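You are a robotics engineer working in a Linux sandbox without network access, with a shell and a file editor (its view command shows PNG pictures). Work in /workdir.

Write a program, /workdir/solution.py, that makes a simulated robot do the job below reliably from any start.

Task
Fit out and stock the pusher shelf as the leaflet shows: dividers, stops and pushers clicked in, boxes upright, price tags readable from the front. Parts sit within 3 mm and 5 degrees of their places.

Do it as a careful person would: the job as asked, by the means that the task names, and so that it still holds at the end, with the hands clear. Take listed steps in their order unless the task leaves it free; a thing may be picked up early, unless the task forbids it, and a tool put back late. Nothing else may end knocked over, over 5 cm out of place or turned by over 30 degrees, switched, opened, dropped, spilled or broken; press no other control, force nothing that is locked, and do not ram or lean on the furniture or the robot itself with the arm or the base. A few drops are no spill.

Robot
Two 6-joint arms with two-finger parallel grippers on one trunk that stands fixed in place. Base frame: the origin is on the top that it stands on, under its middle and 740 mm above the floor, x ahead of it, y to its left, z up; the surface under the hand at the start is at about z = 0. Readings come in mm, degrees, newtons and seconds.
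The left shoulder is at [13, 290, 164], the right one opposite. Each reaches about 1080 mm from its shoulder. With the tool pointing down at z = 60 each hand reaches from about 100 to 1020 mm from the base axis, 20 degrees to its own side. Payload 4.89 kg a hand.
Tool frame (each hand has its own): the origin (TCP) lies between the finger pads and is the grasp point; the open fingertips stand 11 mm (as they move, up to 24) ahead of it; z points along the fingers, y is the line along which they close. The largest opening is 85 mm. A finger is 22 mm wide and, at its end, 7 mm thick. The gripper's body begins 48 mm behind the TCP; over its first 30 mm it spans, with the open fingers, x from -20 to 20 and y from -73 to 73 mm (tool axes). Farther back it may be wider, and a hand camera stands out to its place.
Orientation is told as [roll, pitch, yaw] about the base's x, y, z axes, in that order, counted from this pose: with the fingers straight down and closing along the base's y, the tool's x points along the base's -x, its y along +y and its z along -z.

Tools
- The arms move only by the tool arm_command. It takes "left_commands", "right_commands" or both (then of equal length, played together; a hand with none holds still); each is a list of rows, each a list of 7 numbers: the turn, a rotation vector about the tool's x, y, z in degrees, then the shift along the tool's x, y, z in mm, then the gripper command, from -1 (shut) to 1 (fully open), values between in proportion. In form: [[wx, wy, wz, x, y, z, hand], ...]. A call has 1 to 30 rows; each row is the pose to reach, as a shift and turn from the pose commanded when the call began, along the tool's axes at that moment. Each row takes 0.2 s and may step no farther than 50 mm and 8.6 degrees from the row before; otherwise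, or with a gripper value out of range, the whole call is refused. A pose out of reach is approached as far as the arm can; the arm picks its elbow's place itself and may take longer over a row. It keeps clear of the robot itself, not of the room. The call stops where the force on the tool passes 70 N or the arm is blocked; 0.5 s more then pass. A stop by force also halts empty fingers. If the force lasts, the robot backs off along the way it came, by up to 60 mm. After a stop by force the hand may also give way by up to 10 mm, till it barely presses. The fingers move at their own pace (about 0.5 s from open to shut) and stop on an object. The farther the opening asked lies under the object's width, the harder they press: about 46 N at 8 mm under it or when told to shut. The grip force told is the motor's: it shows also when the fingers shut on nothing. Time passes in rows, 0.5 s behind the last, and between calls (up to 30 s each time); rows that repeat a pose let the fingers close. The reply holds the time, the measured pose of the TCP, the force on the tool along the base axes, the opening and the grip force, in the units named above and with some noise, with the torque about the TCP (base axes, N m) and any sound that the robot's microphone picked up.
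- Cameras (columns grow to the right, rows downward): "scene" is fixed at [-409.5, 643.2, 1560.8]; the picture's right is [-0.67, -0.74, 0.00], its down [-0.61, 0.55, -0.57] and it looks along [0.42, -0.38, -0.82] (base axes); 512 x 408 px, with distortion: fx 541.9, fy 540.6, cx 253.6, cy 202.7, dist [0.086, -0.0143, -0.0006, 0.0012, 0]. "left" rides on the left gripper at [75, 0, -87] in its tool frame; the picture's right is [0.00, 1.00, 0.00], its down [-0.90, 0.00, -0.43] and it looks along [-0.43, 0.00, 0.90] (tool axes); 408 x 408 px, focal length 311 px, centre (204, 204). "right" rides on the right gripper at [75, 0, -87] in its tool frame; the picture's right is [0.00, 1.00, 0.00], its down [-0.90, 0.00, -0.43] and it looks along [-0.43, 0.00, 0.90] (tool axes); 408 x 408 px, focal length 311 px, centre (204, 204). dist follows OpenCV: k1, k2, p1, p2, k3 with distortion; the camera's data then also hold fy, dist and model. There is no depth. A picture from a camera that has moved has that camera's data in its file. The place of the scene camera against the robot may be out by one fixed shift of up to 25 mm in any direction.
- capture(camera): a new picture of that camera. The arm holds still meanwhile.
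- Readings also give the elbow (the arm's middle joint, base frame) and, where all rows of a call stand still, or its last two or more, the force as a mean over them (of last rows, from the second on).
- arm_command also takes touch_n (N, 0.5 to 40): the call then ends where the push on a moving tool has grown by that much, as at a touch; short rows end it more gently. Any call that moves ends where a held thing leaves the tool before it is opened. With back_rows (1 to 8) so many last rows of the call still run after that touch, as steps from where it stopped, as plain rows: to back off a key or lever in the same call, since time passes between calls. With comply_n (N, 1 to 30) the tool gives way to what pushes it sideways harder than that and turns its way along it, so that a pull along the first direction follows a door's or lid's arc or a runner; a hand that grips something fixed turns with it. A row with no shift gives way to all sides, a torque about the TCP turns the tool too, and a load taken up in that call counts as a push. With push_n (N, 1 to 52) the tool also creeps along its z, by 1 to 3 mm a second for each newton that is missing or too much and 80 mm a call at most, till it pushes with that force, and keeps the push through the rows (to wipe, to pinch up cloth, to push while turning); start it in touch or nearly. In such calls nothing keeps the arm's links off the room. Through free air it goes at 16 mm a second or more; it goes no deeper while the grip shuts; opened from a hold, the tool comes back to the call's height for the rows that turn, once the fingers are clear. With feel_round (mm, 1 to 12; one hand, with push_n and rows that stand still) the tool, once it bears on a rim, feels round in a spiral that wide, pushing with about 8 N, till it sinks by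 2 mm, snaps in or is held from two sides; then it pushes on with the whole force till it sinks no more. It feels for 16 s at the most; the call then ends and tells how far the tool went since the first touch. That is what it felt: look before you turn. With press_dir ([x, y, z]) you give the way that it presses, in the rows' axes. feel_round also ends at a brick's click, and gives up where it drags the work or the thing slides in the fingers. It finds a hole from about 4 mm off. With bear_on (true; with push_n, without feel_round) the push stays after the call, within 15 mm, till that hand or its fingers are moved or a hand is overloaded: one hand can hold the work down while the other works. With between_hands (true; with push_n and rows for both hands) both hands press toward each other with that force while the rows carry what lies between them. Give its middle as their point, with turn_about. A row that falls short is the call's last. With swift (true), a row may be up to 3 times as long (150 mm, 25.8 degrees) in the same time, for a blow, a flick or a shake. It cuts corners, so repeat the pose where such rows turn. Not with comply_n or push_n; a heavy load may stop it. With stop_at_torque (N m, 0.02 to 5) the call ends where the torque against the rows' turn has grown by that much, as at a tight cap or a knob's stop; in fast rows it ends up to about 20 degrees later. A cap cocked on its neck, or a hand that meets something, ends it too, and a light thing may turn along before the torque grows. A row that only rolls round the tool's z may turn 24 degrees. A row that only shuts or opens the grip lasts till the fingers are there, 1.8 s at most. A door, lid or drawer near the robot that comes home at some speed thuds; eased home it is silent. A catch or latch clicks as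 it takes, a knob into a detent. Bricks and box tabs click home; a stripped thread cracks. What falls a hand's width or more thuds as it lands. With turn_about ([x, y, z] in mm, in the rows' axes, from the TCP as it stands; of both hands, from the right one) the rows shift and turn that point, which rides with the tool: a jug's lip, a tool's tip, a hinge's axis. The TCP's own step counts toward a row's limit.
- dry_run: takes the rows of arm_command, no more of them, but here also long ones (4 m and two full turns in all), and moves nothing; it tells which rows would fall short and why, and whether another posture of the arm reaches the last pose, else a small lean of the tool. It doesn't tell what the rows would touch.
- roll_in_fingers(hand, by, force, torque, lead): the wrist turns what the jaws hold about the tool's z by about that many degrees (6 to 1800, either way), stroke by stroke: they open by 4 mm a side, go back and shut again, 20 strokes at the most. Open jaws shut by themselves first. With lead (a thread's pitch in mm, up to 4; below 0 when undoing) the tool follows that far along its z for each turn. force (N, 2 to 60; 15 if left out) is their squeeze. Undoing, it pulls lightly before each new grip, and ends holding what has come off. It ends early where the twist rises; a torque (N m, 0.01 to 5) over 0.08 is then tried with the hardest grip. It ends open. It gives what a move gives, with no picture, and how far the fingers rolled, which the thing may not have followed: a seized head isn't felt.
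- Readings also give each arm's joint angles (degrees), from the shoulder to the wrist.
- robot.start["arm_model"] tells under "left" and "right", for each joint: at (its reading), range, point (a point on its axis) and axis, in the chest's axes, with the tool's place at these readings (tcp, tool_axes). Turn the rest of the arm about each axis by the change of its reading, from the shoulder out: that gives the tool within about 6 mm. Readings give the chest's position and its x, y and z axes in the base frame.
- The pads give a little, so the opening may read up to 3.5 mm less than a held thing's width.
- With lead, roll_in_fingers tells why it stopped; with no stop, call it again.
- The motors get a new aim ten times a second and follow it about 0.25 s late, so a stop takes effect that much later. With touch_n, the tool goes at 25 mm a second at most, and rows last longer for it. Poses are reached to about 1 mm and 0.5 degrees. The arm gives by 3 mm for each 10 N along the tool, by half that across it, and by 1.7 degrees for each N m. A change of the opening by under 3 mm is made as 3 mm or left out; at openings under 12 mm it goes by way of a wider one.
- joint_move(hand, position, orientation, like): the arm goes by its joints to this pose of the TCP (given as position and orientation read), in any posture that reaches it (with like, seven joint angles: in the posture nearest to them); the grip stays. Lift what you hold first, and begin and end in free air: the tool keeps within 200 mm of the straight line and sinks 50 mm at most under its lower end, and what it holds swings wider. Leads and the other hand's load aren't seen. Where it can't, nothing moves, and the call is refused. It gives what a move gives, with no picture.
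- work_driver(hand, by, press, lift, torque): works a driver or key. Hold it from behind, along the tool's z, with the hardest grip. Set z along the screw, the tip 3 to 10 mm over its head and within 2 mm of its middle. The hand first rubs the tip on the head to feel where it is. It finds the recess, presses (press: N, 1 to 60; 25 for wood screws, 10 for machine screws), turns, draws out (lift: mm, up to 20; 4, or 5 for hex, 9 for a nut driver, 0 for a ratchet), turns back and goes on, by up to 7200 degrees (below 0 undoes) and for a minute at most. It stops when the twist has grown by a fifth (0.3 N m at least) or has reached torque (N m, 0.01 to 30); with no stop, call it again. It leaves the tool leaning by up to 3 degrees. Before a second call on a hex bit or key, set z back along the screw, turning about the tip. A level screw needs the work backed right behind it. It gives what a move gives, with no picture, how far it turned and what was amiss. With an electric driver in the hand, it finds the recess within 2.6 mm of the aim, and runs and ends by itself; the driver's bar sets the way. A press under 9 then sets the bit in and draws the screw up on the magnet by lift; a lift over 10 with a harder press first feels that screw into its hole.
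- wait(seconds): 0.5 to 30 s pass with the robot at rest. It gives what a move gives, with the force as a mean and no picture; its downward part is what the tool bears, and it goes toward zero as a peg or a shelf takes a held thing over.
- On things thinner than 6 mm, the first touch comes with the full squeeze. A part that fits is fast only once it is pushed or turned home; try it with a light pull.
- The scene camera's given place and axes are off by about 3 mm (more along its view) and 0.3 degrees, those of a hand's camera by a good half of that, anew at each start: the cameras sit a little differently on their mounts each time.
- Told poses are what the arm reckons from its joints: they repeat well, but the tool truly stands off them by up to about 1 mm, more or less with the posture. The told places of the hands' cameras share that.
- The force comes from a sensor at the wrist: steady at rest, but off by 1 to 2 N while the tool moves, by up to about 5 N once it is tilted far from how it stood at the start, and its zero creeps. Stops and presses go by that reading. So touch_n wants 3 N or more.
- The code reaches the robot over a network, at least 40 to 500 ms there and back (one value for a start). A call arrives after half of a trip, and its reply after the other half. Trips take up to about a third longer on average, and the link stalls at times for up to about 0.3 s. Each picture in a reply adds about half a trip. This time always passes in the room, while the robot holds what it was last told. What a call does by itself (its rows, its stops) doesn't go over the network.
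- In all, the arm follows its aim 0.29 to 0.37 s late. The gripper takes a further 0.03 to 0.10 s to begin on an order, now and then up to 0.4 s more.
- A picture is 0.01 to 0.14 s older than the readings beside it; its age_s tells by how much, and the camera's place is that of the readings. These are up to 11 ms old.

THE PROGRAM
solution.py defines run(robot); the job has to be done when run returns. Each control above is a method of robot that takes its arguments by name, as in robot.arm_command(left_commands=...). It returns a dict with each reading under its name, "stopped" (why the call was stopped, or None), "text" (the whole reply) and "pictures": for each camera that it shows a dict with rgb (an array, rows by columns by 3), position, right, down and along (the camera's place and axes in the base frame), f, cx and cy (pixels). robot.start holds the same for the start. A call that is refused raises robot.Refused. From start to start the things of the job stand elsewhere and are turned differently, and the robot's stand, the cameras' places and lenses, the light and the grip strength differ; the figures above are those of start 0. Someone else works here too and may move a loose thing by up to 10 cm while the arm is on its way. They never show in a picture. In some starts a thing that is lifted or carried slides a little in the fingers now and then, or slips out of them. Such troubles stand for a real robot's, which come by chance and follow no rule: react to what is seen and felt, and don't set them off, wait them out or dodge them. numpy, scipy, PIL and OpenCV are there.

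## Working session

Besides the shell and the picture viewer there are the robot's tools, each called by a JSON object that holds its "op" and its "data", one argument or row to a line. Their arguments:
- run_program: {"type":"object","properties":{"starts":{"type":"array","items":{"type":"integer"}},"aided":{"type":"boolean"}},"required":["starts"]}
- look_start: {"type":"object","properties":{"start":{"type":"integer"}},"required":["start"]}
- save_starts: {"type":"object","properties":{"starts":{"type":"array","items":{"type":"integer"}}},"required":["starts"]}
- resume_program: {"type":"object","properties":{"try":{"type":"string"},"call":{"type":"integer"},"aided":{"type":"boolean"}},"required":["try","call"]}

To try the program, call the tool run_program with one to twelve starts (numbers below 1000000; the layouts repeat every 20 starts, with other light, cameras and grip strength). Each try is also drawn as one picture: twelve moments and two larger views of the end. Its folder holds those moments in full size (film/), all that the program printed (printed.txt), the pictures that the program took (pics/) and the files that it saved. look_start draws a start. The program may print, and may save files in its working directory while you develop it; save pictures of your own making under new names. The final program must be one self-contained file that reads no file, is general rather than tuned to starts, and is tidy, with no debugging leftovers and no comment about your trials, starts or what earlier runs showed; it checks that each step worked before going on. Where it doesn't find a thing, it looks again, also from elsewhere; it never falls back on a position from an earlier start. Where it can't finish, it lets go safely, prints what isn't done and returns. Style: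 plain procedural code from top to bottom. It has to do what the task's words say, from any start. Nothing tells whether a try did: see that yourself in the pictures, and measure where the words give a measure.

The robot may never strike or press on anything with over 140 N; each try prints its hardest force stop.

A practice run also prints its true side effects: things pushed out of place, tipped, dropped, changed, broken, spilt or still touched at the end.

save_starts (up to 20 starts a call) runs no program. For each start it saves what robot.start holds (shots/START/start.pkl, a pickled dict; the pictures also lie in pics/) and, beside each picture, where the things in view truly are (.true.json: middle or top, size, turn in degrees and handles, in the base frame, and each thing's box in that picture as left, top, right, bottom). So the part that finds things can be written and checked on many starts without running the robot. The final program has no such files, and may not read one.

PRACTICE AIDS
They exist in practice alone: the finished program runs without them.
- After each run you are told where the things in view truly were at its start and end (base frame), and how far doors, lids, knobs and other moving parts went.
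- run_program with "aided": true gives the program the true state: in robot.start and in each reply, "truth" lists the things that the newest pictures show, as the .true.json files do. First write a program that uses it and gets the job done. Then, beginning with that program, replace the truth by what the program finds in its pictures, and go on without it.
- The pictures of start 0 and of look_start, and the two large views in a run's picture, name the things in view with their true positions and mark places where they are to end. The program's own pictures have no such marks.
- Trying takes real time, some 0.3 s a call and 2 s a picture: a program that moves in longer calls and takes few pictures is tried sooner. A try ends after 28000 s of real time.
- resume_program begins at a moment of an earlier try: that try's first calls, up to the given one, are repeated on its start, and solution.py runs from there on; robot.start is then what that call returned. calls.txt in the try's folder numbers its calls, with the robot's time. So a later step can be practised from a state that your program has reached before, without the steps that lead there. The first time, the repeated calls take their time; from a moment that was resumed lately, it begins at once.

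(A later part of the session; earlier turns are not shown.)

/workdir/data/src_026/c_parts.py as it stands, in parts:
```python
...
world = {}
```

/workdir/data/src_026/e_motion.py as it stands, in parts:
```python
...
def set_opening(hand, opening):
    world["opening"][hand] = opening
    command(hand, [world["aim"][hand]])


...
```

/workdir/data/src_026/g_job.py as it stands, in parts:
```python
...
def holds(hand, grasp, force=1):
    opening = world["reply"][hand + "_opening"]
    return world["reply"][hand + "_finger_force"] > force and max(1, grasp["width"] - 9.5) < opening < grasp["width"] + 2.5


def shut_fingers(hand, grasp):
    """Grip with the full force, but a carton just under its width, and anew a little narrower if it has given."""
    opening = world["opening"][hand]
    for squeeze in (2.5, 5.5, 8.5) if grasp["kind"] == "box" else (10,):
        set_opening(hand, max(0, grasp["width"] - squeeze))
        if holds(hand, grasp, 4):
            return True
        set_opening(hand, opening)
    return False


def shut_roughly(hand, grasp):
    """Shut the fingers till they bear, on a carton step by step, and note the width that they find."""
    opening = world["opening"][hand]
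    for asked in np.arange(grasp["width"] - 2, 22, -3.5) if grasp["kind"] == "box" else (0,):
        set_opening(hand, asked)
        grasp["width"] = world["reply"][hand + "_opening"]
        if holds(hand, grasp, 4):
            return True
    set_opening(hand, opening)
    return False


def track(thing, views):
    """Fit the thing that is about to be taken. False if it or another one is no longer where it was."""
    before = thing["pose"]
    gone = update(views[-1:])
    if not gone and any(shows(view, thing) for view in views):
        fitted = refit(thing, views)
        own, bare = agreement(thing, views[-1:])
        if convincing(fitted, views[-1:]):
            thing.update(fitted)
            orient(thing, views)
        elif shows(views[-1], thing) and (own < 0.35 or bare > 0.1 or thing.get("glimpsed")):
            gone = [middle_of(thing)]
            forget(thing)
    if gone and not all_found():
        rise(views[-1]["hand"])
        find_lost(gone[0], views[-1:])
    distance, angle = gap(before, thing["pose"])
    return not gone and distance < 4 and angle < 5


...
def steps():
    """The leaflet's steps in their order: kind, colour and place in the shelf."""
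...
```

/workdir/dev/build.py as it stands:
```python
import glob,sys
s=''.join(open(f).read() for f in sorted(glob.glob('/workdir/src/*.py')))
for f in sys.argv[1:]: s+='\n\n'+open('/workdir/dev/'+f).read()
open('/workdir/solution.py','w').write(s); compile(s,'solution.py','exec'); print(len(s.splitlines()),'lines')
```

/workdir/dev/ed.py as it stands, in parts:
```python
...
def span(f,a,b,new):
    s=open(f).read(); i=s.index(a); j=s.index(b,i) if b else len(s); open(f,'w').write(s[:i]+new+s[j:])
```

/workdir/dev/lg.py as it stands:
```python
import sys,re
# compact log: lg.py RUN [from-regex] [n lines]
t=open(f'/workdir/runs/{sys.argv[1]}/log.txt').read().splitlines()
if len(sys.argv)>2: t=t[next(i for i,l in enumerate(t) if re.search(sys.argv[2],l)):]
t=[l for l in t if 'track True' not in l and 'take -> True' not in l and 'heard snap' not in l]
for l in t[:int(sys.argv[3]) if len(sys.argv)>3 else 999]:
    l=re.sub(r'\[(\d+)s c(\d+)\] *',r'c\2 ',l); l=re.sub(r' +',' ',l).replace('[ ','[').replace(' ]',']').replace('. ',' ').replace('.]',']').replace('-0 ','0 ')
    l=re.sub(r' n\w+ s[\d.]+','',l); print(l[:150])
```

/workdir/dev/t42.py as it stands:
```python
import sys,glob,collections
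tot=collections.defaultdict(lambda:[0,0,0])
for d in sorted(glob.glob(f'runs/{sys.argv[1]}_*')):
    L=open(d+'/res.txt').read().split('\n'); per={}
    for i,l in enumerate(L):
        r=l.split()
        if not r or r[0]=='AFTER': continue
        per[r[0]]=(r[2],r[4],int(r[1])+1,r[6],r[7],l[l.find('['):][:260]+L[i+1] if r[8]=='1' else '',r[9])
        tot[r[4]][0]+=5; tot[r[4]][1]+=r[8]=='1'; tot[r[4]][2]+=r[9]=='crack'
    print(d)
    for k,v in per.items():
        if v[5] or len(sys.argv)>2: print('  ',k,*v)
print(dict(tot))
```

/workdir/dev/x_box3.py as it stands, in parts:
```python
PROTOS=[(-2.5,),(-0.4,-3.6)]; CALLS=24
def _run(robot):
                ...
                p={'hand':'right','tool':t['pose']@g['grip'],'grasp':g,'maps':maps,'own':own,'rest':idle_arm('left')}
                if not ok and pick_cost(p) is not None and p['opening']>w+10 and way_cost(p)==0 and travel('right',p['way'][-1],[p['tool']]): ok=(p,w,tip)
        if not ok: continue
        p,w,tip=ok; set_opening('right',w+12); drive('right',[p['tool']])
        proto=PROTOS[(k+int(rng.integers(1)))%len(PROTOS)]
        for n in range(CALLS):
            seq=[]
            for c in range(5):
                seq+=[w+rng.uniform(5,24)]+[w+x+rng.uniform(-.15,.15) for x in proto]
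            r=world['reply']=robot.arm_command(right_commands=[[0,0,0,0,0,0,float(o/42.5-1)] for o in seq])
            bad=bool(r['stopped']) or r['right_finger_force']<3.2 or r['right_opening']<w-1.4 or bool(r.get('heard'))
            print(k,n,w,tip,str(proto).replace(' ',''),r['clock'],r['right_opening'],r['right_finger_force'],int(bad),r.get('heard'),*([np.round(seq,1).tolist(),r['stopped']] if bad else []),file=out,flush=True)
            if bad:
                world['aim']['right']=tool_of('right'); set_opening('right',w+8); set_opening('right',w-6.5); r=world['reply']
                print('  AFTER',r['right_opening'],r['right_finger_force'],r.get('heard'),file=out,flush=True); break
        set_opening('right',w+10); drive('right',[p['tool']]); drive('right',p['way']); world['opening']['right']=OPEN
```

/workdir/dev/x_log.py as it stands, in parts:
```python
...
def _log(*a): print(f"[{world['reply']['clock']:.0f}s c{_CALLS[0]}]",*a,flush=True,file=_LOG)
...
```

```bash
cd /workdir; python3 - <<'E'
s=open('dev/x_box3.py').read()
s=s.replace("PROTOS=[(-2.5,),(-0.4,-3.6)]; CALLS=24","PROTOS=[(-0.3,-3.45),(0.4,-2.75),(-2.5,)]; CALLS=18")
s=s.replace("rng.uniform(-.15,.15)","rng.uniform(-.07,.07)")
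s=s.replace("        set_opening('right',w+10); drive","""        if k<2 and not bad:
            o=[]
            for x in (8,-.3,-3.4,-6.5,-9.6):
                set_opening('right',w+x); r=world['reply']; o.append(f"{r['right_opening']}/{r['right_finger_force']}{r.get('heard') or ''}")
            _log('STATIC',w,*o)
        set_opening('right',w+10); drive""")
open('dev/x_box3.py','w').write(s)
E
python3 dev/build.py x_log.py x_box3.py
```

```text
2014 lines
```

{"op": "run_program", "data": {
  "starts": [60,52,55,44,49,6],
  "aided": true
}}

```text
start 60: the program ran to its end; ended at 401 s after 113 calls; force stops 0; side effects: push zip0 broken; push clip1 broken; picture: runs/029_start60/film.png
truly, at the start (base frame, mm): mini zip bag box middle [281.0, -316.0, 45.0], turned -99.0 degrees; mini zip bag box middle [458.0, -319.0, 45.0], turned -152.0 degrees; red price tag middle [255.0, -480.0, 8.0], turned -62.0 degrees; ice cube bag box middle [368.0, -343.0, 45.0], turned 179.0 degrees; ice cube bag box middle [477.0, -429.0, 45.0], turned -71.0 degrees; bag clip box middle [286.0, -239.0, 45.0], turned -49.0 degrees; bag clip box middle [414.0, -228.0, 45.0], turned -86.0 degrees; green price tag middle [334.0, -403.0, 8.0], turned -93.0 degrees; shelf divider middle [113.0, 114.0, 27.0], turned 31.0 degrees; shelf divider middle [202.0, 207.0, 27.0], turned -5.0 degrees; shelf divider middle [303.0, 220.0, 27.0], turned -4.0 degrees; shelf divider middle [420.0, 188.0, 27.0], turned -14.0 degrees; front stop middle [164.0, 338.0, 18.0], turned -28.0 degrees; lane pusher middle [233.0, 346.0, 18.0], turned 29.0 degrees; front stop middle [439.0, 311.0, 18.0], turned -6.0 degrees; lane pusher middle [299.0, 337.0, 33.0], turned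 -90.0 degrees
truly, at the end (base frame, mm): mini zip bag box middle [281.0, -317.0, 45.0], turned -99.0 degrees; mini zip bag box middle [458.0, -318.0, 45.0], turned -152.0 degrees; red price tag middle [255.0, -480.0, 8.0], turned -62.0 degrees; ice cube bag box middle [368.0, -343.0, 45.0], turned 179.0 degrees; ice cube bag box middle [477.0, -429.0, 45.0], turned -71.0 degrees; bag clip box middle [286.0, -239.0, 45.0], turned -49.0 degrees; bag clip box middle [414.0, -228.0, 45.0], turned -86.0 degrees; green price tag middle [334.0, -403.0, 8.0], turned -93.0 degrees; shelf divider middle [113.0, 114.0, 27.0], turned 31.0 degrees; shelf divider middle [303.0, 220.0, 27.0], turned -4.0 degrees; shelf divider middle [420.0, 188.0, 27.0], turned -14.0 degrees; front stop middle [439.0, 311.0, 18.0], turned -6.0 degrees; lane pusher middle [299.0, 337.0, 33.0], turned -90.0 degrees; front stop middle [368.0, 436.0, 18.0], turned -13.0 degrees; lane pusher middle [378.0, 320.0, 33.0], turned -101.0 degrees; leaflet middle [613.0, -24.0, 133.0], turned -84.0 degrees

start 52: the program ran to its end; ended at 556 s after 135 calls; force stops 0; side effects: push zip0 broken; push zip1 broken; push clip1 broken; picture: runs/029_start52/film.png
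truly, at the start (base frame, mm): mini zip bag box middle [306.0, -346.0, 45.0], turned -74.0 degrees; mini zip bag box middle [386.0, -354.0, 45.0], turned -126.0 degrees; red price tag middle [150.0, -340.0, 8.0], turned -70.0 degrees; ice cube bag box middle [284.0, -458.0, 45.0], turned -106.0 degrees; ice cube bag box middle [492.0, -421.0, 45.0], turned -102.0 degrees; blue price tag middle [126.0, -144.0, 8.0], turned -82.0 degrees; bag clip box middle [294.0, -245.0, 45.0], turned -27.0 degrees; bag clip box middle [417.0, -237.0, 45.0], turned -161.0 degrees; green price tag middle [132.0, -260.0, 8.0], turned -73.0 degrees; shelf divider middle [165.0, 142.0, 27.0], turned 11.0 degrees; shelf divider middle [257.0, 212.0, 27.0], turned 17.0 degrees; shelf divider middle [322.0, 217.0, 27.0], turned -6.0 degrees; shelf divider middle [417.0, 197.0, 27.0], turned -9.0 degrees; front stop middle [211.0, 422.0, 18.0], turned 28.0 degrees; lane pusher middle [133.0, 271.0, 33.0], turned -114.0 degrees; front stop middle [300.0, 431.0, 18.0], turned 23.0 degrees
truly, at the end (base frame, mm): mini zip bag box middle [304.0, -347.0, 45.0], turned -74.0 degrees; mini zip bag box middle [384.0, -352.0, 45.0], turned -126.0 degrees; red price tag middle [150.0, -340.0, 8.0], turned -70.0 degrees; ice cube bag box middle [284.0, -458.0, 45.0], turned -106.0 degrees; ice cube bag box middle [488.0, -420.0, 45.0], turned -102.0 degrees; blue price tag middle [126.0, -144.0, 8.0], turned -82.0 degrees; bag clip box middle [293.0, -246.0, 45.0], turned -27.0 degrees; bag clip box middle [418.0, -237.0, 45.0], turned -161.0 degrees; green price tag middle [132.0, -260.0, 8.0], turned -73.0 degrees; shelf divider middle [165.0, 142.0, 27.0], turned 11.0 degrees; shelf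 divider middle [257.0, 212.0, 27.0], turned 17.0 degrees; shelf divider middle [322.0, 217.0, 27.0], turned -6.0 degrees; shelf divider middle [417.0, 197.0, 27.0], turned -9.0 degrees; front stop middle [211.0, 422.0, 18.0], turned 28.0 degrees; lane pusher middle [133.0, 271.0, 33.0], turned -114.0 degrees; lane pusher middle [242.0, 345.0, 33.0], turned -105.0 degrees

start 55: the program ran to its end; ended at 605 s after 155 calls; force stops 0; side effects: none; picture: runs/029_start55/film.png
truly, at the start (base frame, mm): mini zip bag box middle [301.0, -349.0, 45.0], turned -99.0 degrees; mini zip bag box middle [451.0, -301.0, 45.0], turned -69.0 degrees; red price tag middle [185.0, -425.0, 8.0], turned 86.0 degrees; ice cube bag box middle [429.0, -468.0, 45.0], turned -75.0 degrees; ice cube bag box middle [394.0, -387.0, 45.0], turned -93.0 degrees; bag clip box middle [286.0, -253.0, 45.0], turned -114.0 degrees; bag clip box middle [375.0, -231.0, 45.0], turned -37.0 degrees; shelf divider middle [168.0, 172.0, 27.0], turned -20.0 degrees; shelf divider middle [255.0, 205.0, 27.0], turned 7.0 degrees; shelf divider middle [311.0, 199.0, 27.0], turned 7.0 degrees; shelf divider middle [390.0, 223.0, 5.0], turned -19.0 degrees; front stop middle [270.0, 451.0, 18.0], turned 29.0 degrees; lane pusher middle [140.0, 307.0, 33.0], turned -97.0 degrees; front stop middle [310.0, 406.0, 18.0], turned 8.0 degrees; lane pusher middle [253.0, 330.0, 33.0], turned -60.0 degrees; front stop middle [389.0, 414.0, 6.0], turned -1.0 degrees
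truly, at the end (base frame, mm): mini zip bag box middle [299.0, -348.0, 45.0], turned -99.0 degrees; mini zip bag box middle [449.0, -302.0, 45.0], turned -69.0 degrees; red price tag middle [185.0, -425.0, 8.0], turned 86.0 degrees; ice cube bag box middle [420.0, -470.0, 45.0], turned -75.0 degrees; ice cube bag box middle [390.0, -386.0, 45.0], turned -93.0 degrees; blue price tag middle [167.0, -226.0, 8.0], turned -74.0 degrees; bag clip box middle [286.0, -251.0, 45.0], turned -114.0 degrees; bag clip box middle [373.0, -232.0, 45.0], turned -37.0 degrees; shelf divider middle [311.0, 199.0, 27.0], turned 7.0 degrees; shelf divider middle [390.0, 223.0, 5.0], turned -19.0 degrees; lane pusher middle [140.0, 307.0, 33.0], turned -97.0 degrees; front stop middle [310.0, 406.0, 18.0], turned 8.0 degrees; front stop middle [389.0, 414.0, 6.0], turned -1.0 degrees; lane pusher middle [361.0, 352.0, 18.0], turned 105.0 degrees; leaflet middle [568.0, 5.0, 133.0], turned -89.0 degrees

start 44: the program ran to its end; ended at 629 s after 149 calls; force stops 0; side effects: push zip0 broken; push zip1 broken; push clip1 broken; picture: runs/029_start44/film.png
truly, at the start (base frame, mm): mini zip bag box middle [275.0, -228.0, 45.0], turned -98.0 degrees; mini zip bag box middle [445.0, -181.0, 45.0], turned -91.0 degrees; red price tag middle [240.0, -363.0, 8.0], turned 55.0 degrees; ice cube bag box middle [345.0, -245.0, 45.0], turned -92.0 degrees; ice cube bag box middle [310.0, -376.0, 45.0], turned -104.0 degrees; blue price tag middle [164.0, -19.0, 8.0], turned -84.0 degrees; bag clip box middle [285.0, -149.0, 45.0], turned -90.0 degrees; bag clip box middle [388.0, -155.0, 45.0], turned -85.0 degrees; shelf divider middle [264.0, 300.0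, 27.0], turned -5.0 degrees; shelf divider middle [337.0, 307.0, 27.0], turned -6.0 degrees; shelf divider middle [432.0, 316.0, 27.0], turned 14.0 degrees; front stop middle [165.0, 478.0, 18.0], turned -9.0 degrees; lane pusher middle [195.0, 421.0, 33.0], turned -81.0 degrees; front stop middle [251.0, 509.0, 18.0], turned 32.0 degrees; lane pusher middle [291.0, 449.0, 33.0], turned -95.0 degrees; front stop middle [347.0, 545.0, 18.0], turned 11.0 degrees
truly, at the end (base frame, mm): mini zip bag box middle [275.0, -228.0, 45.0], turned -98.0 degrees; mini zip bag box middle [446.0, -181.0, 45.0], turned -91.0 degrees; red price tag middle [240.0, -363.0, 8.0], turned 55.0 degrees; ice cube bag box middle [341.0, -244.0, 45.0], turned -92.0 degrees; ice cube bag box middle [308.0, -376.0, 45.0], turned -104.0 degrees; bag clip box middle [286.0, -149.0, 45.0], turned -90.0 degrees; bag clip box middle [386.0, -155.0, 45.0], turned -85.0 degrees; shelf divider middle [264.0, 300.0, 27.0], turned -5.0 degrees; shelf divider middle [337.0, 307.0, 27.0], turned -6.0 degrees; shelf divider middle [432.0, 316.0, 27.0], turned 14.0 degrees; front stop middle [165.0, 478.0, 18.0], turned -9.0 degrees; lane pusher middle [195.0, 421.0, 33.0], turned -81.0 degrees; front stop middle [251.0, 509.0, 18.0], turned 32.0 degrees; lane pusher middle [291.0, 449.0, 33.0], turned -95.0 degrees; front stop middle [347.0, 545.0, 18.0], turned 11.0 degrees; lane pusher middle [356.0, 429.0, 33.0], turned -98.0 degrees

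start 49: the program ran to its end; ended at 549 s after 139 calls; force stops 0; side effects: push zip0 broken; picture: runs/029_start49/film.png
truly, at the start (base frame, mm): mini zip bag box middle [426.0, -131.0, 45.0], turned -100.0 degrees; mini zip bag box middle [465.0, -254.0, 45.0], turned -100.0 degrees; red price tag middle [299.0, -259.0, 8.0], turned -55.0 degrees; ice cube bag box middle [375.0, -257.0, 45.0], turned -107.0 degrees; ice cube bag box middle [451.0, -356.0, 45.0], turned -63.0 degrees; blue price tag middle [146.0, -106.0, 8.0], turned -72.0 degrees; bag clip box middle [277.0, -149.0, 45.0], turned -98.0 degrees; bag clip box middle [494.0, -127.0, 45.0], turned -120.0 degrees; green price tag middle [130.0, -265.0, 8.0], turned -149.0 degrees; shelf divider middle [101.0, 248.0, 27.0], turned 1.0 degrees; shelf divider middle [248.0, 310.0, 27.0], turned 16.0 degrees; shelf divider middle [328.0, 312.0, 27.0], turned -11.0 degrees; shelf divider middle [480.0, 204.0, 27.0], turned 2.0 degrees; lane pusher middle [315.0, 445.0, 33.0], turned -85.0 degrees; front stop middle [466.0, 502.0, 18.0], turned 16.0 degrees; lane pusher middle [409.0, 298.0, 33.0], turned -121.0 degrees
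truly, at the end (base frame, mm): mini zip bag box middle [425.0, -131.0, 45.0], turned -100.0 degrees; mini zip bag box middle [464.0, -253.0, 45.0], turned -100.0 degrees; red price tag middle [299.0, -259.0, 8.0], turned -55.0 degrees; ice cube bag box middle [375.0, -257.0, 45.0], turned -107.0 degrees; ice cube bag box middle [448.0, -357.0, 45.0], turned -63.0 degrees; blue price tag middle [146.0, -106.0, 8.0], turned -72.0 degrees; bag clip box middle [276.0, -149.0, 45.0], turned -98.0 degrees; bag clip box middle [493.0, -126.0, 45.0], turned -120.0 degrees; green price tag middle [130.0, -265.0, 8.0], turned -149.0 degrees; shelf divider middle [101.0, 248.0, 27.0], turned 1.0 degrees; shelf divider middle [248.0, 310.0, 27.0], turned 16.0 degrees; shelf divider middle [328.0, 312.0, 27.0], turned -11.0 degrees; shelf divider middle [480.0, 204.0, 27.0], turned 2.0 degrees; front stop middle [226.0, 539.0, 6.0], turned -148.0 degrees; lane pusher middle [204.0, 361.0, 33.0], turned -177.0 degrees; front stop middle [251.0, 446.0, 18.0], turned -14.0 degrees

start 6: the program ran to its end; ended at 614 s after 143 calls; force stops 0; side effects: push zip0 broken; push zip1 broken; picture: runs/029_start6/film.png
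truly, at the start (base frame, mm): mini zip bag box middle [157.0, -153.0, 45.0], turned 142.0 degrees; mini zip bag box middle [423.0, -266.0, 45.0], turned -87.0 degrees; red price tag middle [158.0, -343.0, 8.0], turned -171.0 degrees; ice cube bag box middle [306.0, -352.0, 45.0], turned -100.0 degrees; ice cube bag box middle [311.0, -234.0, 45.0], turned -77.0 degrees; blue price tag middle [142.0, -25.0, 8.0], turned -59.0 degrees; bag clip box middle [296.0, -135.0, 45.0], turned -87.0 degrees; bag clip box middle [410.0, -137.0, 45.0], turned -87.0 degrees; green price tag middle [157.0, -251.0, 8.0], turned -74.0 degrees; shelf divider middle [110.0, 207.0, 27.0], turned -37.0 degrees; shelf divider middle [268.0, 318.0, 27.0], turned 12.0 degrees; shelf divider middle [332.0, 302.0, 27.0], turned 2.0 degrees; shelf divider middle [426.0, 297.0, 27.0], turned 29.0 degrees; front stop middle [328.0, 544.0, 18.0], turned -12.0 degrees; lane pusher middle [177.0, 392.0, 33.0], turned -135.0 degrees; front stop middle [207.0, 515.0, 18.0], turned 3.0 degrees
truly, at the end (base frame, mm): mini zip bag box middle [154.0, -155.0, 45.0], turned 142.0 degrees; mini zip bag box middle [420.0, -265.0, 45.0], turned -87.0 degrees; red price tag middle [158.0, -343.0, 8.0], turned -171.0 degrees; ice cube bag box middle [305.0, -352.0, 45.0], turned -100.0 degrees; ice cube bag box middle [308.0, -234.0, 45.0], turned -77.0 degrees; blue price tag middle [142.0, -25.0, 8.0], turned -59.0 degrees; bag clip box middle [293.0, -135.0, 45.0], turned -87.0 degrees; bag clip box middle [407.0, -137.0, 45.0], turned -87.0 degrees; green price tag middle [157.0, -251.0, 8.0], turned -74.0 degrees; shelf divider middle [110.0, 207.0, 27.0], turned -37.0 degrees; shelf divider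 middle [268.0, 318.0, 27.0], turned 12.0 degrees; shelf divider middle [332.0, 302.0, 27.0], turned 2.0 degrees; shelf divider middle [426.0, 297.0, 27.0], turned 29.0 degrees; front stop middle [328.0, 544.0, 18.0], turned -12.0 degrees; lane pusher middle [177.0, 392.0, 33.0], turned -135.0 degrees; front stop middle [207.0, 515.0, 18.0], turned 3.0 degrees
```

```bash
cd /workdir; python3 dev/t42.py 029 all | cut -c1-230; grep STATIC runs/029*/log.txt
```

```text
runs/029_start44
   0 56 (-0.3,-3.45) 18 54.7 11.8  None
   1 56 (0.4,-2.75) 18 55.1 12.0  None
   2 56 (-2.5,) 10 53.7 0.0 [66.4, 53.4, 64.4, 53.5, 73.3, 53.6, 62.1, 53.5, 63.1, 53.5] stopped in row 10 (right hand): the held thing left the tool; the commanded pose is now the measured one  AFTER 52.4 18.7 None None
   3 56 (-0.3,-3.45) 18 54.7 16.9  None
   4 56 (0.4,-2.75) 18 55.1 9.5  None
   5 56 (-2.5,) 4 53.7 0.1 [61.9, 53.5, 62.8, 53.5, 71.7, 53.4, 67.3, 53.5, 67.5, 53.6] stopped in row 10 (right hand): the held thing left the tool; the commanded pose is now the measured one  AFTER 51.3 12.9 None crack
runs/029_start49
   0 56 (-0.3,-3.45) 18 55.1 11.1  None
   1 56 (0.4,-2.75) 18 55.1 7.8  None
   2 56 (-2.5,) 1 53.6 0.0 [72.7, 53.5, 77.3, 53.5, 67.9, 53.5, 77.9, 53.5, 70.3, 53.6] stopped in row 10 (right hand): the held thing left the tool; the commanded pose is now the measured one  AFTER 51.8 13.7 None None
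   3 56 (-0.3,-3.45) 18 55.1 11.4  None
   4 56 (0.4,-2.75) 18 55.1 8.0  None
   5 56 (-2.5,) 5 53.6 0.4 [62.6, 53.6, 61.3, 53.6, 79.7, 53.5, 79.2, 53.5, 74.8, 53.5] stopped in row 10 (right hand): the held thing left the tool; the commanded pose is now the measured one  AFTER 52.9 14.1 None None
runs/029_start52
   0 56 (-0.3,-3.45) 18 54.7 18.6  None
   1 56 (0.4,-2.75) 18 55.2 10.1  None
   2 56 (-2.5,) 1 53.6 0.1 [69.3, 53.5, 71.5, 53.5, 71.1, 53.5, 71.6, 53.5, 70.0, 53.4] stopped in row 10 (right hand): the held thing left the tool; the commanded pose is now the measured one  AFTER 52.0 16.9 None None
   3 56 (-0.3,-3.45) 18 55.2 15.1  None
   4 56 (0.4,-2.75) 18 55.2 9.8  None
   5 56 (-2.5,) 1 53.6 0.1 [71.2, 53.5, 71.6, 53.5, 63.8, 53.5, 77.7, 53.5, 71.9, 53.6] stopped in row 10 (right hand): the held thing left the tool; the commanded pose is now the measured one  AFTER 51.5 10.0 None crack
runs/029_start55
   0 56 (-0.3,-3.45) 18 55.2 10.8  None
   1 56 (0.4,-2.75) 18 55.2 9.9  None
   2 56 (-2.5,) 18 55.2 9.1  None
   3 56 (-0.3,-3.45) 18 55.2 12.0  None
   4 56 (0.4,-2.75) 18 55.2 9.8  None
   5 56 (-2.5,) 7 53.2 0.0 [68.5, 53.5, 79.4, 53.4, 66.4, 53.5, 74.2, 53.6, 71.3, 53.6] stopped in row 10 (right hand): the held thing left the tool; the commanded pose is now the measured one  AFTER 52.4 14.9 None None
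runs/029_start6
   0 56 (-0.3,-3.45) 18 55.2 13.5  None
   1 56 (0.4,-2.75) 18 55.2 9.1  None
   2 56 (-2.5,) 1 53.5 0.2 [66.5, 53.5, 73.2, 53.5, 72.1, 53.4, 68.0, 53.5, 79.1, 53.5] stopped in row 10 (right hand): the held thing left the tool; the commanded pose is now the measured one  AFTER 52.1 11.1 None None
   3 56 (-0.3,-3.45) 18 55.2 13.4  None
   4 56 (0.4,-2.75) 18 55.2 9.4  None
   5 56 (-2.5,) 10 53.1 0.1 [68.1, 53.5, 64.5, 53.5, 66.2, 53.5, 65.5, 53.5, 79.3, 53.5] stopped in row 10 (right hand): the held thing left the tool; the commanded pose is now the measured one  AFTER 52.5 16.6 None None
runs/029_start60
   0 30 (-0.3,-3.45) 18 29.2 16.6  None
   1 56 (0.4,-2.75) 12 54.0 2.6 [66.5, 56.4, 53.2, 63.3, 56.4, 53.3, 74.3, 56.5, 53.3, 65.0, 56.4, 53.3, 69.4, 56.4, 53.3] stopped in row 15 (right hand): the held thing left the tool; the commanded pose is now the measured one  A
   2 56 (-2.5,) 2 54.4 6.0 [77.3, 53.4, 78.1, 53.5, 73.0, 53.5, 75.5, 53.5, 70.5, 53.5] None  AFTER 53.6 23.0 None None
   3 56 (-0.3,-3.45) 18 54.8 14.5  None
   4 56 (0.4,-2.75) 2 53.6 0.1 [78.1, 56.4, 53.2, 75.7, 56.4, 53.3, 78.2, 56.4, 53.3, 74.5, 56.5, 53.2, 76.5, 56.4, 53.3] stopped in row 15 (right hand): the held thing left the tool; the commanded pose is now the measured one  AF
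   5 56 (-2.5,) 2 54.4 0.7 [66.7, 53.5, 67.2, 53.5, 62.2, 53.5, 76.9, 53.5, 62.3, 53.6] stopped in row 10 (right hand): the held thing left the tool; the commanded pose is now the measured one  AFTER 51.2 8.4 None crack
{'(-0.3,-3.45)': [1080, 0, 0], '(0.4,-2.75)': [970, 2, 0], '(-2.5,)': [310, 11, 3]}
runs/029_start44/log.txt:[146s c33] STATIC 56 64.3/0.0 55.8/0.4 54.7/12.2 52.0/15.2 49.6/19.9crack
runs/029_start44/log.txt:[278s c64] STATIC 56 64.3/0.1 56.1/1.8 55.1/13.5 52.7/23.8 49.6/23.2crack
runs/029_start49/log.txt:[130s c32] STATIC 56 64.4/0.0 56.2/1.5 54.7/13.2 53.3/20.0 50.4/20.4crack
runs/029_start49/log.txt:[253s c62] STATIC 56 64.1/0.1 56.2/0.3 55.1/12.3 54.4/25.9 51.1/25.5
runs/029_start52/log.txt:[137s c31] STATIC 56 63.9/0.0 55.9/0.0 54.7/15.1 52.9/20.7 50.4/27.6crack
runs/029_start52/log.txt:[264s c61] STATIC 56 64.9/0.0 55.9/0.9 55.2/14.9 52.0/19.9 49.9/25.5crack
runs/029_start55/log.txt:[123s c31] STATIC 56 63.6/0.0 56.0/0.3 55.2/15.2 54.8/31.7 52.8/36.8
runs/029_start55/log.txt:[238s c61] STATIC 56 64.0/0.1 56.0/0.6 55.2/15.2 54.4/28.7 51.6/32.4
runs/029_start6/log.txt:[144s c31] STATIC 56 64.5/0.1 56.1/1.6 54.8/14.9 52.7/19.1 50.0/24.0crack
runs/029_start6/log.txt:[278s c61] STATIC 56 63.6/0.1 56.1/1.1 55.2/13.3 52.5/18.3 49.6/22.0crack
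runs/029_start60/log.txt:[130s c31] STATIC 30 38.4/0.1 30.0/1.3 29.2/15.8 26.8/19.2 25.2/30.6crack
```

```bash
cd /workdir; python3 - <<'E'
exec(open('/workdir/dev/ed.py').read())
span(G,'def shut_fingers','def track','''def shut_fingers(hand, grasp):
    """Grip with the full force. A carton, which a blow would dent, is only touched at first and then squeezed in small steps."""
    opening, carton = world["opening"][hand], grasp["kind"] == "box"
    if carton:
        set_opening(hand, grasp["width"] - 0.3)
    for squeeze in (3.45, 6.6, 9.7) if carton else (10,):
        set_opening(hand, max(0, grasp["width"] - squeeze))
        if holds(hand, grasp, 4):
            return True
    set_opening(hand, opening)
    return False


def shut_roughly(hand, grasp):
    """Shut the fingers till they bear, on a carton step by step, and note the width that they find."""
    opening = world["opening"][hand]
    for asked in np.arange(grasp["width"] - 0.3, 22, -3.15) if grasp["kind"] == "box" else (0,):
        set_opening(hand, asked)
        grasp["width"] = world["reply"][hand + "_opening"]
        if holds(hand, grasp, 4):
            return True
    set_opening(hand, opening)
    return False


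''')
E
cat dev/ed.py; grep -n "def shut_fingers" -A32 src/g_job.py | head -50; python3 dev/lg.py 026_start56 'take|lower|click|slid|hand_over|put_on|find|search|track False|sits False|stopped' | cut -c1-190 | sed -n 1,140p
```

```text
A,B,C,D,E,F,G=['/workdir/src/'+x for x in 'a_geometry.py b_shapes.py c_parts.py d_vision.py e_motion.py f_plan.py g_job.py'.split()]
L='/workdir/dev/x_log.py'
def sub(f,a,b,n=1):
    s=open(f).read(); assert a in s,(f,a); open(f,'w').write(s.replace(a,b) if n==0 else s.replace(a,b,n))
def span(f,a,b,new):
    s=open(f).read(); i=s.index(a); j=s.index(b,i) if b else len(s); open(f,'w').write(s[:i]+new+s[j:])
156:def shut_fingers(hand, grasp):
157-    """Grip with the full force. A carton, which a blow would dent, is only touched at first and then squeezed in small steps."""
158-    opening, carton = world["opening"][hand], grasp["kind"] == "box"
159-    if carton:
160-        set_opening(hand, grasp["width"] - 0.3)
161-    for squeeze in (3.45, 6.6, 9.7) if carton else (10,):
162-        set_opening(hand, max(0, grasp["width"] - squeeze))
163-        if holds(hand, grasp, 4):
164-            return True
165-    set_opening(hand, opening)
166-    return False
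167-
168-
169-def shut_roughly(hand, grasp):
170-    """Shut the fingers till they bear, on a carton step by step, and note the width that they find."""
171-    opening = world["opening"][hand]
172-    for asked in np.arange(grasp["width"] - 0.3, 22, -3.15) if grasp["kind"] == "box" else (0,):
173-        set_opening(hand, asked)
174-        grasp["width"] = world["reply"][hand + "_opening"]
175-        if holds(hand, grasp, 4):
176-            return True
177-    set_opening(hand, opening)
178-    return False
179-
180-
181-def track(thing, views):
182-    """Fit the thing that is about to be taken. False if it or another one is no longer where it was."""
183-    before = thing["pose"]
184-    gone = update(views[-1:])
185-    if not gone and any(shows(view, thing) for view in views):
186-        fitted = refit(thing, views)
187-        own, bare = agreement(thing, views[-1:])
188-        if convincing(fitted, views[-1:]):
c79 take left>shelf white divider (383.3,280.1,27.0) yaw 99.1 tilt 0 w3 open15 tilt 0->0 tip[0 0 24] way1 cost 0.8
 stopped: stopped in row 5 (left hand): the held thing left the tool; the commanded pose is now the measured one
c89 find_lost [('divider', 2)]
c108 search 2 5 2s ['white divider (382.6,283.0,27.0) yaw 99.2 tilt 0 ']
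c108 take -> False 85.2 0.1
c111 take left>shelf white divider (382.6,283.0,27.0) yaw 99.2 tilt 0 w3 open15 tilt 0->0 tip[0 0 24] way1 cost 0.8
c125 lower 0.8 [-0.3, -0.1, 0.8]
c126 click True [-0.2 -0.2 -0.4] [0 0.1 -0.1] [-9.9, 10.1, 47.9]
c128 FILL divider white (26, -36.0, -6.0) real 445
c130 take left>shelf white divider (329.6,303.6,27.0) yaw 94.7 tilt 0 w3 open15 tilt 0->0 tip[0 0 24] way1 cost 0.8
c145 lower 3.1 [-0.3, 0.3, -0.8]
c146 click True [-1.1 0 -0.1] [0 0.1 -0.2] [-8.2, 10.4, 47.3]
c148 FILL divider white (26, 36.0, -6.0) real 536
c151 take left>shelf white divider (203.3,224.5,27.0) yaw 64.7 tilt 0 w3 open15 tilt 7->8 tip[2.6 0 24.2] way1 cost 0.9
c165 lower 3.5 [-0.9, 0.1, -0.2]
c166 click True [-0.1 0.3 -0.2] [0 -0.3 0.1] [-14.4, 6.8, 47.9]
c168 FILL divider white (26, 108.0, -6.0) real 595
c170 take left>shelf white divider (270.8,287.4,27.0) yaw 89.7 tilt 0 w3 open15 tilt 8->8 tip[2.6 0 24.2] way1 cost 0.9
c184 lower 1.2 [0.1, 0.0, 0.9]
c185 click True [0.4 0.1 -0.2] [0.1 -0.2 -0.1] [-13.1, 10.1, 47.7]
c187 FILL tag red (-91, 72.0, -6.0) real 648
c191 take right>shelf red tag (121.4,-201.8,8.0) yaw 101.0 tilt 0 w52 open64 tilt 15->15 tip[-0.3 0 10] way1 cost 2.7
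c205 lower 0.6 [-0.3, -0.5, -0.4]
c209 sits True red tag 1 [0.7 -0.5 0] [0 0 -0.2] 
c209 FILL tag blue (-91, 0.0, -6.0) real 706
c211 take right>shelf blue tag (206.8,-154.7,8.0) yaw -21.2 tilt 0 w30 open42 tilt 0->0 tip[0 0 8.5] way1 cost 1.5
c225 lower 0.5 [0.5, -0.5, -0.3]
c229 sits True blue tag 1 [0.2 0.3 0] [0 0 0.2] 
c229 FILL tag green (-91, -72.0, -6.0) real 750
c231 take right>shelf green tag (230.9,-293.5,8.0) yaw 12.7 tilt 0 w52 open64 tilt 15->15 tip[-0.3 0 10] way1 cost 3.4
c245 lower 0.1 [1.0, 0.1, 0.3]
c249 sits True green tag 1 [0.4 -0.9 0] [0 0 -0.1] 
c249 FILL stop orange (-46, 72.0, -6.0) real 796
c254 take left>shelf orange stop (365.2,488.2,18.0) yaw -85.3 tilt 0 w4 open16 tilt 0->0 tip[0 0 10] way1 cost 1.1
c269 lower 1.2 [-0.5, -0.2, 0.1]
c270 click True [0.7 -0.6 0.1] [-0.1 -0.2 0.1] [-11.1, 5.2, 48.4]
c272 FILL stop orange (-46, 0.0, -6.0) real 882
c275 take left>table orange stop (138.1,509.2,18.0) yaw -95.1 tilt 0 w46 open58 tilt 45->45 tip[0.7 0 9.3] way2 cost 8.2
c284 take -> False 58.0 0.1
c403 take left>table black pusher (303.6,429.4,33.0) yaw 1.4 tilt 0 w4 open16 tilt 8->8 tip[-16.2 -2 40.1] way1 cost 2.9
c412 put_on_table [350 320 0]
c417 lower 0.1 [-0.2, 0.1, -0.2]
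c423 take left>table orange stop (137.7,509.1,18.0) yaw -94.6 tilt 0 w46 open58 tilt 38->38 tip[0.6 0 9.2] way2 cost 9.5
c427 take -> False 85.2 0.1
c475 take left>table orange stop (233.2,464.4,5.6) yaw 33.1 tilt 101 w46 open58 tilt 19->19 tip[1 0 9.9] way1 cost 11.9
c484 put_on_table [332 510 9]
c489 lower -0.1 [-1.0, 0.8, -0.6]
c521 take left>hand orange stop (350.0,510.0,5.6) yaw -0.0 tilt 101 w46 open58 tilt 4->52 tip[4.3 0 11.2] way1 cost 2.7
c537 has_slid 0 [0 0 -0] [0 0 -0] 0 0.0 False 3 
c545 hand_over True
c550 lower 1.6 [0.4, 0.5, 0.6]
c551 click True [-0.2 0.7 0.3] [0.3 -0.1 0] [-8.6, -7.9, 48.8]
c553 FILL stop orange (-46, -72.0, -6.0) real 1505
c584 take left>table black pusher (208.3,378.5,18.0) yaw 82.8 tilt 90 w18 open30 tilt 52->38 tip[-4.3 0 21.4] way2 cost 9.5
c593 put_on_table [350 510 0]
c598 lower -0.2 [-1.1, 0.8, -1.2]
c603 take left>table orange stop (137.3,509.0,18.0) yaw -94.3 tilt 0 w4 open16 tilt 53->52 tip[0 -0.8 24.4] way2 cost 10.8
c607 take -> False 85.2 0.0
c630 take left>table orange stop (137.1,509.4,18.0) yaw -94.4 tilt 0 w42 open54 tilt 30->30 tip[0.6 -0.3 12.6] way2 ROUGH cost 5.9
c639 put_on_table [420 260 0]
c649 lower -0.1 [0.8, -0.8, -2.6]
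c650 find_lost [('stop', 5)]
 heard thud
c668 search 4 5 2s ['orange stop (412.6,373.2,5.6) yaw -125.8 tilt 101 ']
c678 sits True red tag 3 [0.5 -0.4 0] [0 0 -0.1] 
c678 sits True blue tag 3 [0.4 0.5 0] [0 0 -0.5] 
c678 sits True green tag 3 [0.2 -0.7 0] [0 0 0] 
c681 take left>hand orange stop (412.6,373.2,5.6) yaw -125.8 tilt 101 w46 open58 tilt 4->52 tip[4.3 0 11.2] way1 cost 2.7
c697 has_slid 0 [0 0 -0] [0 0 0] 0 0.0 False 5 
c705 hand_over True
c710 lower 3.0 [1.6, 0.0, -0.7]
c711 click True [-0.2 0 1.4] [0 0.1 0] [-7.6, -9.1, 47.9]
c713 FILL box red (-27, 72.0, 0) real 1924
c715 take right>shelf red box (455.6,-157.9,45.0) yaw 148.6 tilt 0 w30 open42 tilt 0->0 tip[0 0 55.5] way1 cost 0.7
c729 lower 0.1 [1.7, 0.5, -0.3]
c733 sits True red box 1 [-0.6 -0.2 0] [0 0 -0] 
c733 FILL box green (-27, -72.0, 0) real 1976
c736 take right>shelf green box (389.1,-124.1,45.0) yaw -14.0 tilt 0 w30 open42 tilt 0->0 tip[0 0 55.5] way1 cost 0.7
c750 lower 0.4 [0.9, 0.8, -0.9]
c754 sits True green box 1 [-0.4 0.3 0] [0 0 -0.1] 
c754 FILL box blue (-27, 0.0, 0) real 2026
c757 take right>shelf blue box (456.6,-333.0,45.0) yaw 177.5 tilt 0 w30 open42 tilt 0->0 tip[0 0 55.5] way1 cost 0.7
c771 lower 0.2 [1.7, 0.6, -0.8]
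c775 sits True blue box 1 [-0.7 0 0] [0 0 -0] 
c775 FILL box red (6, 72.0, 0) real 2077
c777 take right>shelf red box (311.3,-246.4,45.0) yaw 84.7 tilt 0 w56 open68 tilt 0->0 tip[0 0 55.5] way1 cost 1.5
c791 lower 0.4 [1.5, 0.0, -1.1]
c795 sits True red box 1 [1.4 0.1 0] [0 0 0.4] 
c795 FILL box green (6, -72.0, 0) real 2128
c798 take right>shelf green box (308.1,-181.5,45.0) yaw 172.5 tilt 0 w56 open68 tilt 0->0 tip[0 0 55.5] way1 cost 1.5
c812 lower 0.2 [1.2, 0.3, -0.5]
c816 sits True green box 1 [-0.5 0.9 0] [0 0 -0] 
c816 FILL box blue (6, 0.0, 0) real 2190
c819 take right>shelf blue box (308.9,-325.0,45.0) yaw -23.4 tilt 0 w56 open68 tilt 0->0 tip[0 0 81.5] way1 cost 3.2
c833 lower 2.8 [1.1, -0.1, -0.9]
c837 sits True blue box 1 [-0.7 -1.5 0] [0 0 0.3] 
c846 sits True red tag 3 [0.3 -0.4 0] [0 0 0.4] 
c846 sits True blue tag 3 [0.2 0.3 0] [0 0 -0.7] 
c846 sits True green tag 3 [0.3 -0.9 0] [0 0 0.5] 
c846 sits True red box 3 [-0.1 -0.4 0] [0 0 0.2] 
c846 sits True green box 3 [-0.2 0 0] [0 0 -0.2] 
c846 sits True blue box 3 [-0.4 -0.1 0] [0 0 0.1] 
c846 sits True red box 3 [1.4 0.2 0] [0 0 0.7] 
c846 sits True green box 3 [-0.6 1.1 0] [0 0 -0.3] 
c846 sits True blue box 3 [-0.5 -1.5 0] [0 0 0.3] 
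c846 FILL pusher black (47, 72.0, -6.0) real 2291
c850 take left>shelf black pusher (440.8,446.2,33.0) yaw -10.8 tilt 0 w18 open30 tilt 8->8 tip[1.4 0 17.5] way1 cost 2.1
c864 lower 1.8 [-1.3, 0.1, 0.2]
c865 click True [0.2 0.6 0.1] [0.1 0.5 0.1] [-10.3, 7.2, 47.7]
c867 FILL pusher black (47, 0.0, -6.0) real 2375
c869 take left>shelf black pusher (350.0,320.0,33.0) yaw 0.0 tilt 0 w18 open30 tilt 8->8 tip[1.9 0 21] way1 cost 2.3
c883 lower 1.3 [-1.0, 0.3, 0.0]
c884 click True [0.8 0.1 -2.5] [0.1 0.3 -0.5] [-9.3, 8.9, 46.5]
c886 FILL pusher black (47, -72.0, -6.0) real 2436
c888 take left>shelf black pusher (350.0,510.0,33.0) yaw 0.0 tilt 0 w18 open30 tilt 8->8 tip[1.9 0 21] way1 cost 2.3
c902 lower 3.0 [-1.7, 0.4, 0.4]
c903 click True [1.2 0 -3.2] [0 0.2 0] [-9.1, 11.0, 47.1]
c914 sits True red tag 3 [0.5 -0.6 0] [0 0 -0.6] 
c914 sits True blue tag 3 [0.4 0.5 0] [0 0 0] 
c914 sits True green tag 3 [0.4 -0.8 0] [0 0 0.3] 
c914 sits True red box 3 [-0.4 -0.2 0] [0 0 -0.1] 
c914 sits True green box 3 [-0.1 -0.1 0] [0 0 -0.1] 
c914 sits True blue box 3 [-0.5 -0.1 0] [0 0 0.1] 
c914 sits True red box 3 [1.8 0.3 0] [0 0 0.6] 
c914 sits True green box 3 [-0.8 1.2 0] [0 0 -0.3] 
c914 sits True blue box 3 [-0.3 -1.4 0] [0 0 0.2] 
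c917 END real 2541 cpu 236
```

```bash
cd /workdir; sed -n 634,656p runs/026_start56/moves.txt | cut -c1-300; cat runs/026_start56/printed.txt; echo; for s in 62 50 53 52 67 75 54 59 61; do echo "== $s: $(grep -c . runs/026_start$s/moves.txt)"; cat runs/026_start$s/printed.txt; python3 dev/lg.py 026_start$s | grep -E "False|stopped|thud|ROUGH|NO PLAN" | grep -v "has_slid\|sank and bears" | cut -c1-170; done
```

```text
634 861.9 left 1 [-0.0, -0.0, -0.0, 0.0, 0.0, 0.0, 0.28] {} -> [145.4, 523.8, 64.3] [0.1, -30.0, -120.0] F [0.6, -0.9, -2.3] T [-0.02, 0.16, 0.0] o 54.4 0.2 None 
635 862.9 left 1 [0.07, 0.0, -0.01, 0.35, 0.03, -0.08, 0.28] {} -> [145.4, 523.8, 64.3] [0.1, -30.0, -120.0] F [0.5, -0.7, -2.0] T [-0.02, 0.13, 0.02] o 54.4 0.1 None 
636 865.0 left 4 [0.05, -0.0, 0.01, 11.06, -0.11, 30.92, 0.28] {'touch_n': 7} -> [142.5, 519.3, 31.9] [0.1, -30.0, -120.0] F [0.5, -1.0, -1.8] T [0.01, 0.12, 0.01] o 54.4 0.1 None 
637 866.8 left 1 [0.0, -0.0, 0.0, 0.0, 0.0, 0.0, -1.0] {} -> [142.5, 519.3, 32.1] [-0.1, -30.2, -119.9] F [0.5, -0.9, -1.6] T [0.0, 0.13, 0.0] o 42.8 47.3 None 
638 868.2 left 3 [0.0, 0.0, 0.0, -8.02, -0.01, -13.84, -1.0] {} -> [142.4, 519.1, 48.3] [-0.1, -30.2, -120.0] F [0.5, -1.2, -2.4] T [0.01, 0.12, -0.01] o 42.8 47.9 None 
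639 870.4 left 7 [-0.04, 0.15, 0.03, 25.28, 1.77, -175.14, -1.0] {} -> [200.1, 612.6, 187.1] [-0.1, -30.2, -119.9] F [0.5, -1.1, -2.4] T [-0.01, 0.12, -0.01] o 42.8 47.4 None 
640 dry_run left hand would fall short: row 17, 18, 19, 20, 21, 22, 23, 24, 25 (row 17: joint 6 at its end (1 is at the shoulder); short by 5.0 mm and 47.0 degrees; another posture of the arm reaches the last pos
641 dry_run left hand would fall short: row 17, 18, 19, 20, 21, 22, 23, 24, 25 (row 17: joint 6 at its end (1 is at the shoulder); short by 3.0 mm and 47.0 degrees; another posture of the arm reaches the last pos
642 dry_run left hand would fall short: row 17, 18, 19, 20, 21, 22, 23, 24, 25 (row 17: joint 6 at its end (1 is at the shoulder); short by 5.0 mm and 47.0 degrees; another posture of the arm reaches the last pos
643 dry_run every row is in reach
644 877.0 left 21 [6.22, 2.25, 155.01, -69.84, 160.3, 40.39, -1.0] {} -> [298.0, 463.2, 185.9] [10.6, 23.1, 87.3] F [0.5, -0.6, -1.8] T [-0.04, 0.1, 0.0] o 42.8 46.9 None 
645 881.9 left 21 [4.29, 0.25, 156.3, 133.82, -114.22, 35.98, -1.0] {} -> [395.4, 311.6, 185.7] [-20.4, -19.6, -67.6] F [0.4, -0.8, -2.3] T [-0.04, 0.11, 0.02] o 42.8 47.3 None 
646 883.9 left 6 [0.94, -1.84, 44.53, -47.26, 15.4, 11.62, -1.0] {} -> [424.0, 270.2, 186.6] [0.1, -30.1, -115.5] F [0.6, -1.1, -2.5] T [-0.03, 0.14, -0.01] o 42.8 47.0 None 
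647 885.5 left 4 [0.08, 0.05, 0.05, 62.63, 0.27, 108.0, -1.0] {} -> [424.7, 270.0, 61.5] [-0.2, -29.7, -115.5] F [0.6, -1.2, -2.1] T [0.02, 0.12, 0.0] o 42.8 47.3 None 
648 887.1 left 3 [-0.07, -0.15, 0.05, 10.41, 0.04, 18.01, -1.0] {'touch_n': 4} -> [424.4, 269.9, 41.0] [0.1, -30.1, -115.7] F [0.7, -0.8, -2.1] T [-0.03, 0.13, 0.0] o 42.8 47.0 None 
649 889.1 left 5 [0.03, 0.05, -0.04, 5.44, 0.11, 9.04, -1.0] {'touch_n': 4} -> [425.5, 270.4, 31.8] [0.0, -30.1, -115.7] F [0.8, -0.8, -2.6] T [-0.06, 0.16, -0.02] o 11.6 0.7 None stopped in row 5 (left hand): the force on the tool changed by as much as was asked; the commanded pose now lies on the 
650 890.6 left 3 [-0.0, 0.0, -0.0, -67.51, 0.0, -116.46, -1.0] {} -> [424.6, 270.3, 166.4] [-0.1, -29.9, -115.7] F [0.7, -1.4, -2.7] T [0.01, 0.15, -0.03] o 4.0 43.9 None 
651 dry_run every row is in reach
652 894.0 left 12 [-2.31, 50.9, -57.75, -50.92, 25.31, -54.6, 1.0] {} -> [440.6, 244.0, 239.3] [0.1, 25.3, -60.1] F [-2.6, 2.0, 0.2] T [-0.28, -0.32, -0.07] o 84.8 0.1 thud 
653 capture 
654 dry_run every row is in reach
655 896.9 left 8 [25.85, 0.11, -54.22, 13.72, 26.23, 6.63, 1.0] {} -> [455.7, 269.8, 239.5] [0.1, 25.5, 0.0] F [-1.4, 0.7, -1.4] T [-0.1, -0.11, 0.09] o 84.8 0.2 None 
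656 capture 
The white divider slipped out of the left hand.
The orange stop slipped out of the left hand.

== 62: 529
 stopped: stopped in row 4 (right hand): the arm was blocked; the commanded pose is now the measured one
c161 take -> False 85.1 0.1
 stopped: stopped in row 4 (right hand): the arm was blocked; the commanded pose is now the measured one
c173 take -> False 64.0 0.0
== 50: 537
c192 click False [-1.4 0.3 -0] [0.2 -0.1 -0.4] [0.8, -0.8, 7.8]
c214 click False [-0.6 0.3 -0.4] [0.1 0 -0.2] [-0.7, 1.5, 10.7]
== 53: 671
The white divider slipped out of the left hand.
The white divider slipped out of the right hand.
 stopped: stopped in row 5 (left hand): the held thing left the tool; the commanded pose is now the measured one
c127 take -> False 85.2 0.0
c151 track False white divider (217.7,269.9,27.0) yaw -120.3 tilt 0 3
c151 take -> False 85.2 0.0
c206 click False [2.4 0 2.8] [1.7 -0.8 0.1] [-9.5, -10.0, 49.1]
 heard thud
 stopped: stopped in row 1 (right hand): the held thing left the tool; the commanded pose is now the measured one
c604 track False black pusher (372.0,389.5,33.0) yaw -0.1 tilt 0 9
c606 take -> False 85.2 0.1
== 52: 637
The white divider slipped out of the left hand.
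 stopped: stopped in row 4 (left hand): the held thing left the tool; the commanded pose is now the measured one
c169 take -> False 85.1 0.0
c239 track False red tag (149.9,-339.8,8.0) yaw 19.7 tilt 0 5
c239 take -> False 85.1 0.1
c255 track False red tag (150.5,-340.1,8.0) yaw 19.8 tilt 0 6
c257 take -> False 85.1 0.0
c297 click False [0.3 0.5 3.8] [0 0.1 -0.1] [-0.5, -0.4, 10.9]
== 67: 750
The red tag slipped out of the right hand.
The red tag slipped out of the left hand.
 heard thud
 stopped: stopped in row 7 (right hand): the held thing left the tool; the commanded pose is now the measured one
 heard thud
 stopped: stopped in row 4 (left hand): the held thing left the tool; the commanded pose is now the measured one
c383 hand_over False
c434 hand_over False
c709 track False black pusher (135.4,265.9,33.0) yaw 1.1 tilt 0 13
c711 take -> False 85.1 0.1
== 75: 644
The orange stop slipped out of the left hand.
The orange stop slipped out of the left hand.
The red box slipped out of the right hand.
c235 click False [-0.3 -0.6 0] [-0.2 0.1 -0] [-5.0, 2.7, 12.6]
 heard thud
 stopped: stopped in row 9 (left hand): the held thing left the tool; the commanded pose is now the measured one
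 stopped: stopped in row 4 (left hand): the held thing left the tool; the commanded pose is now the measured one
c326 take -> False 84.8 0.0
 heard thud
 stopped: stopped in row 6 (right hand): the held thing left the tool; the commanded pose is now the measured one
== 54: 570
c181 click False [-0.8 -0.6 1] [-0.1 -0.3 -0.4] [-1.5, 2.2, 12.8]
c230 click False [-0.4 -0.2 4.3] [-0.6 0.4 0.4] [-3.8, -9.8, 11.8]
c424 track False green box (299.0,-262.2,45.0) yaw -8.4 tilt 0 3
c424 take -> False 85.2 0.0
== 59: 540
c207 click False [-0.1 1.6 -0.9] [-0.2 0.4 1.1] [0.5, 0.9, 9.9]
== 61: 502
```

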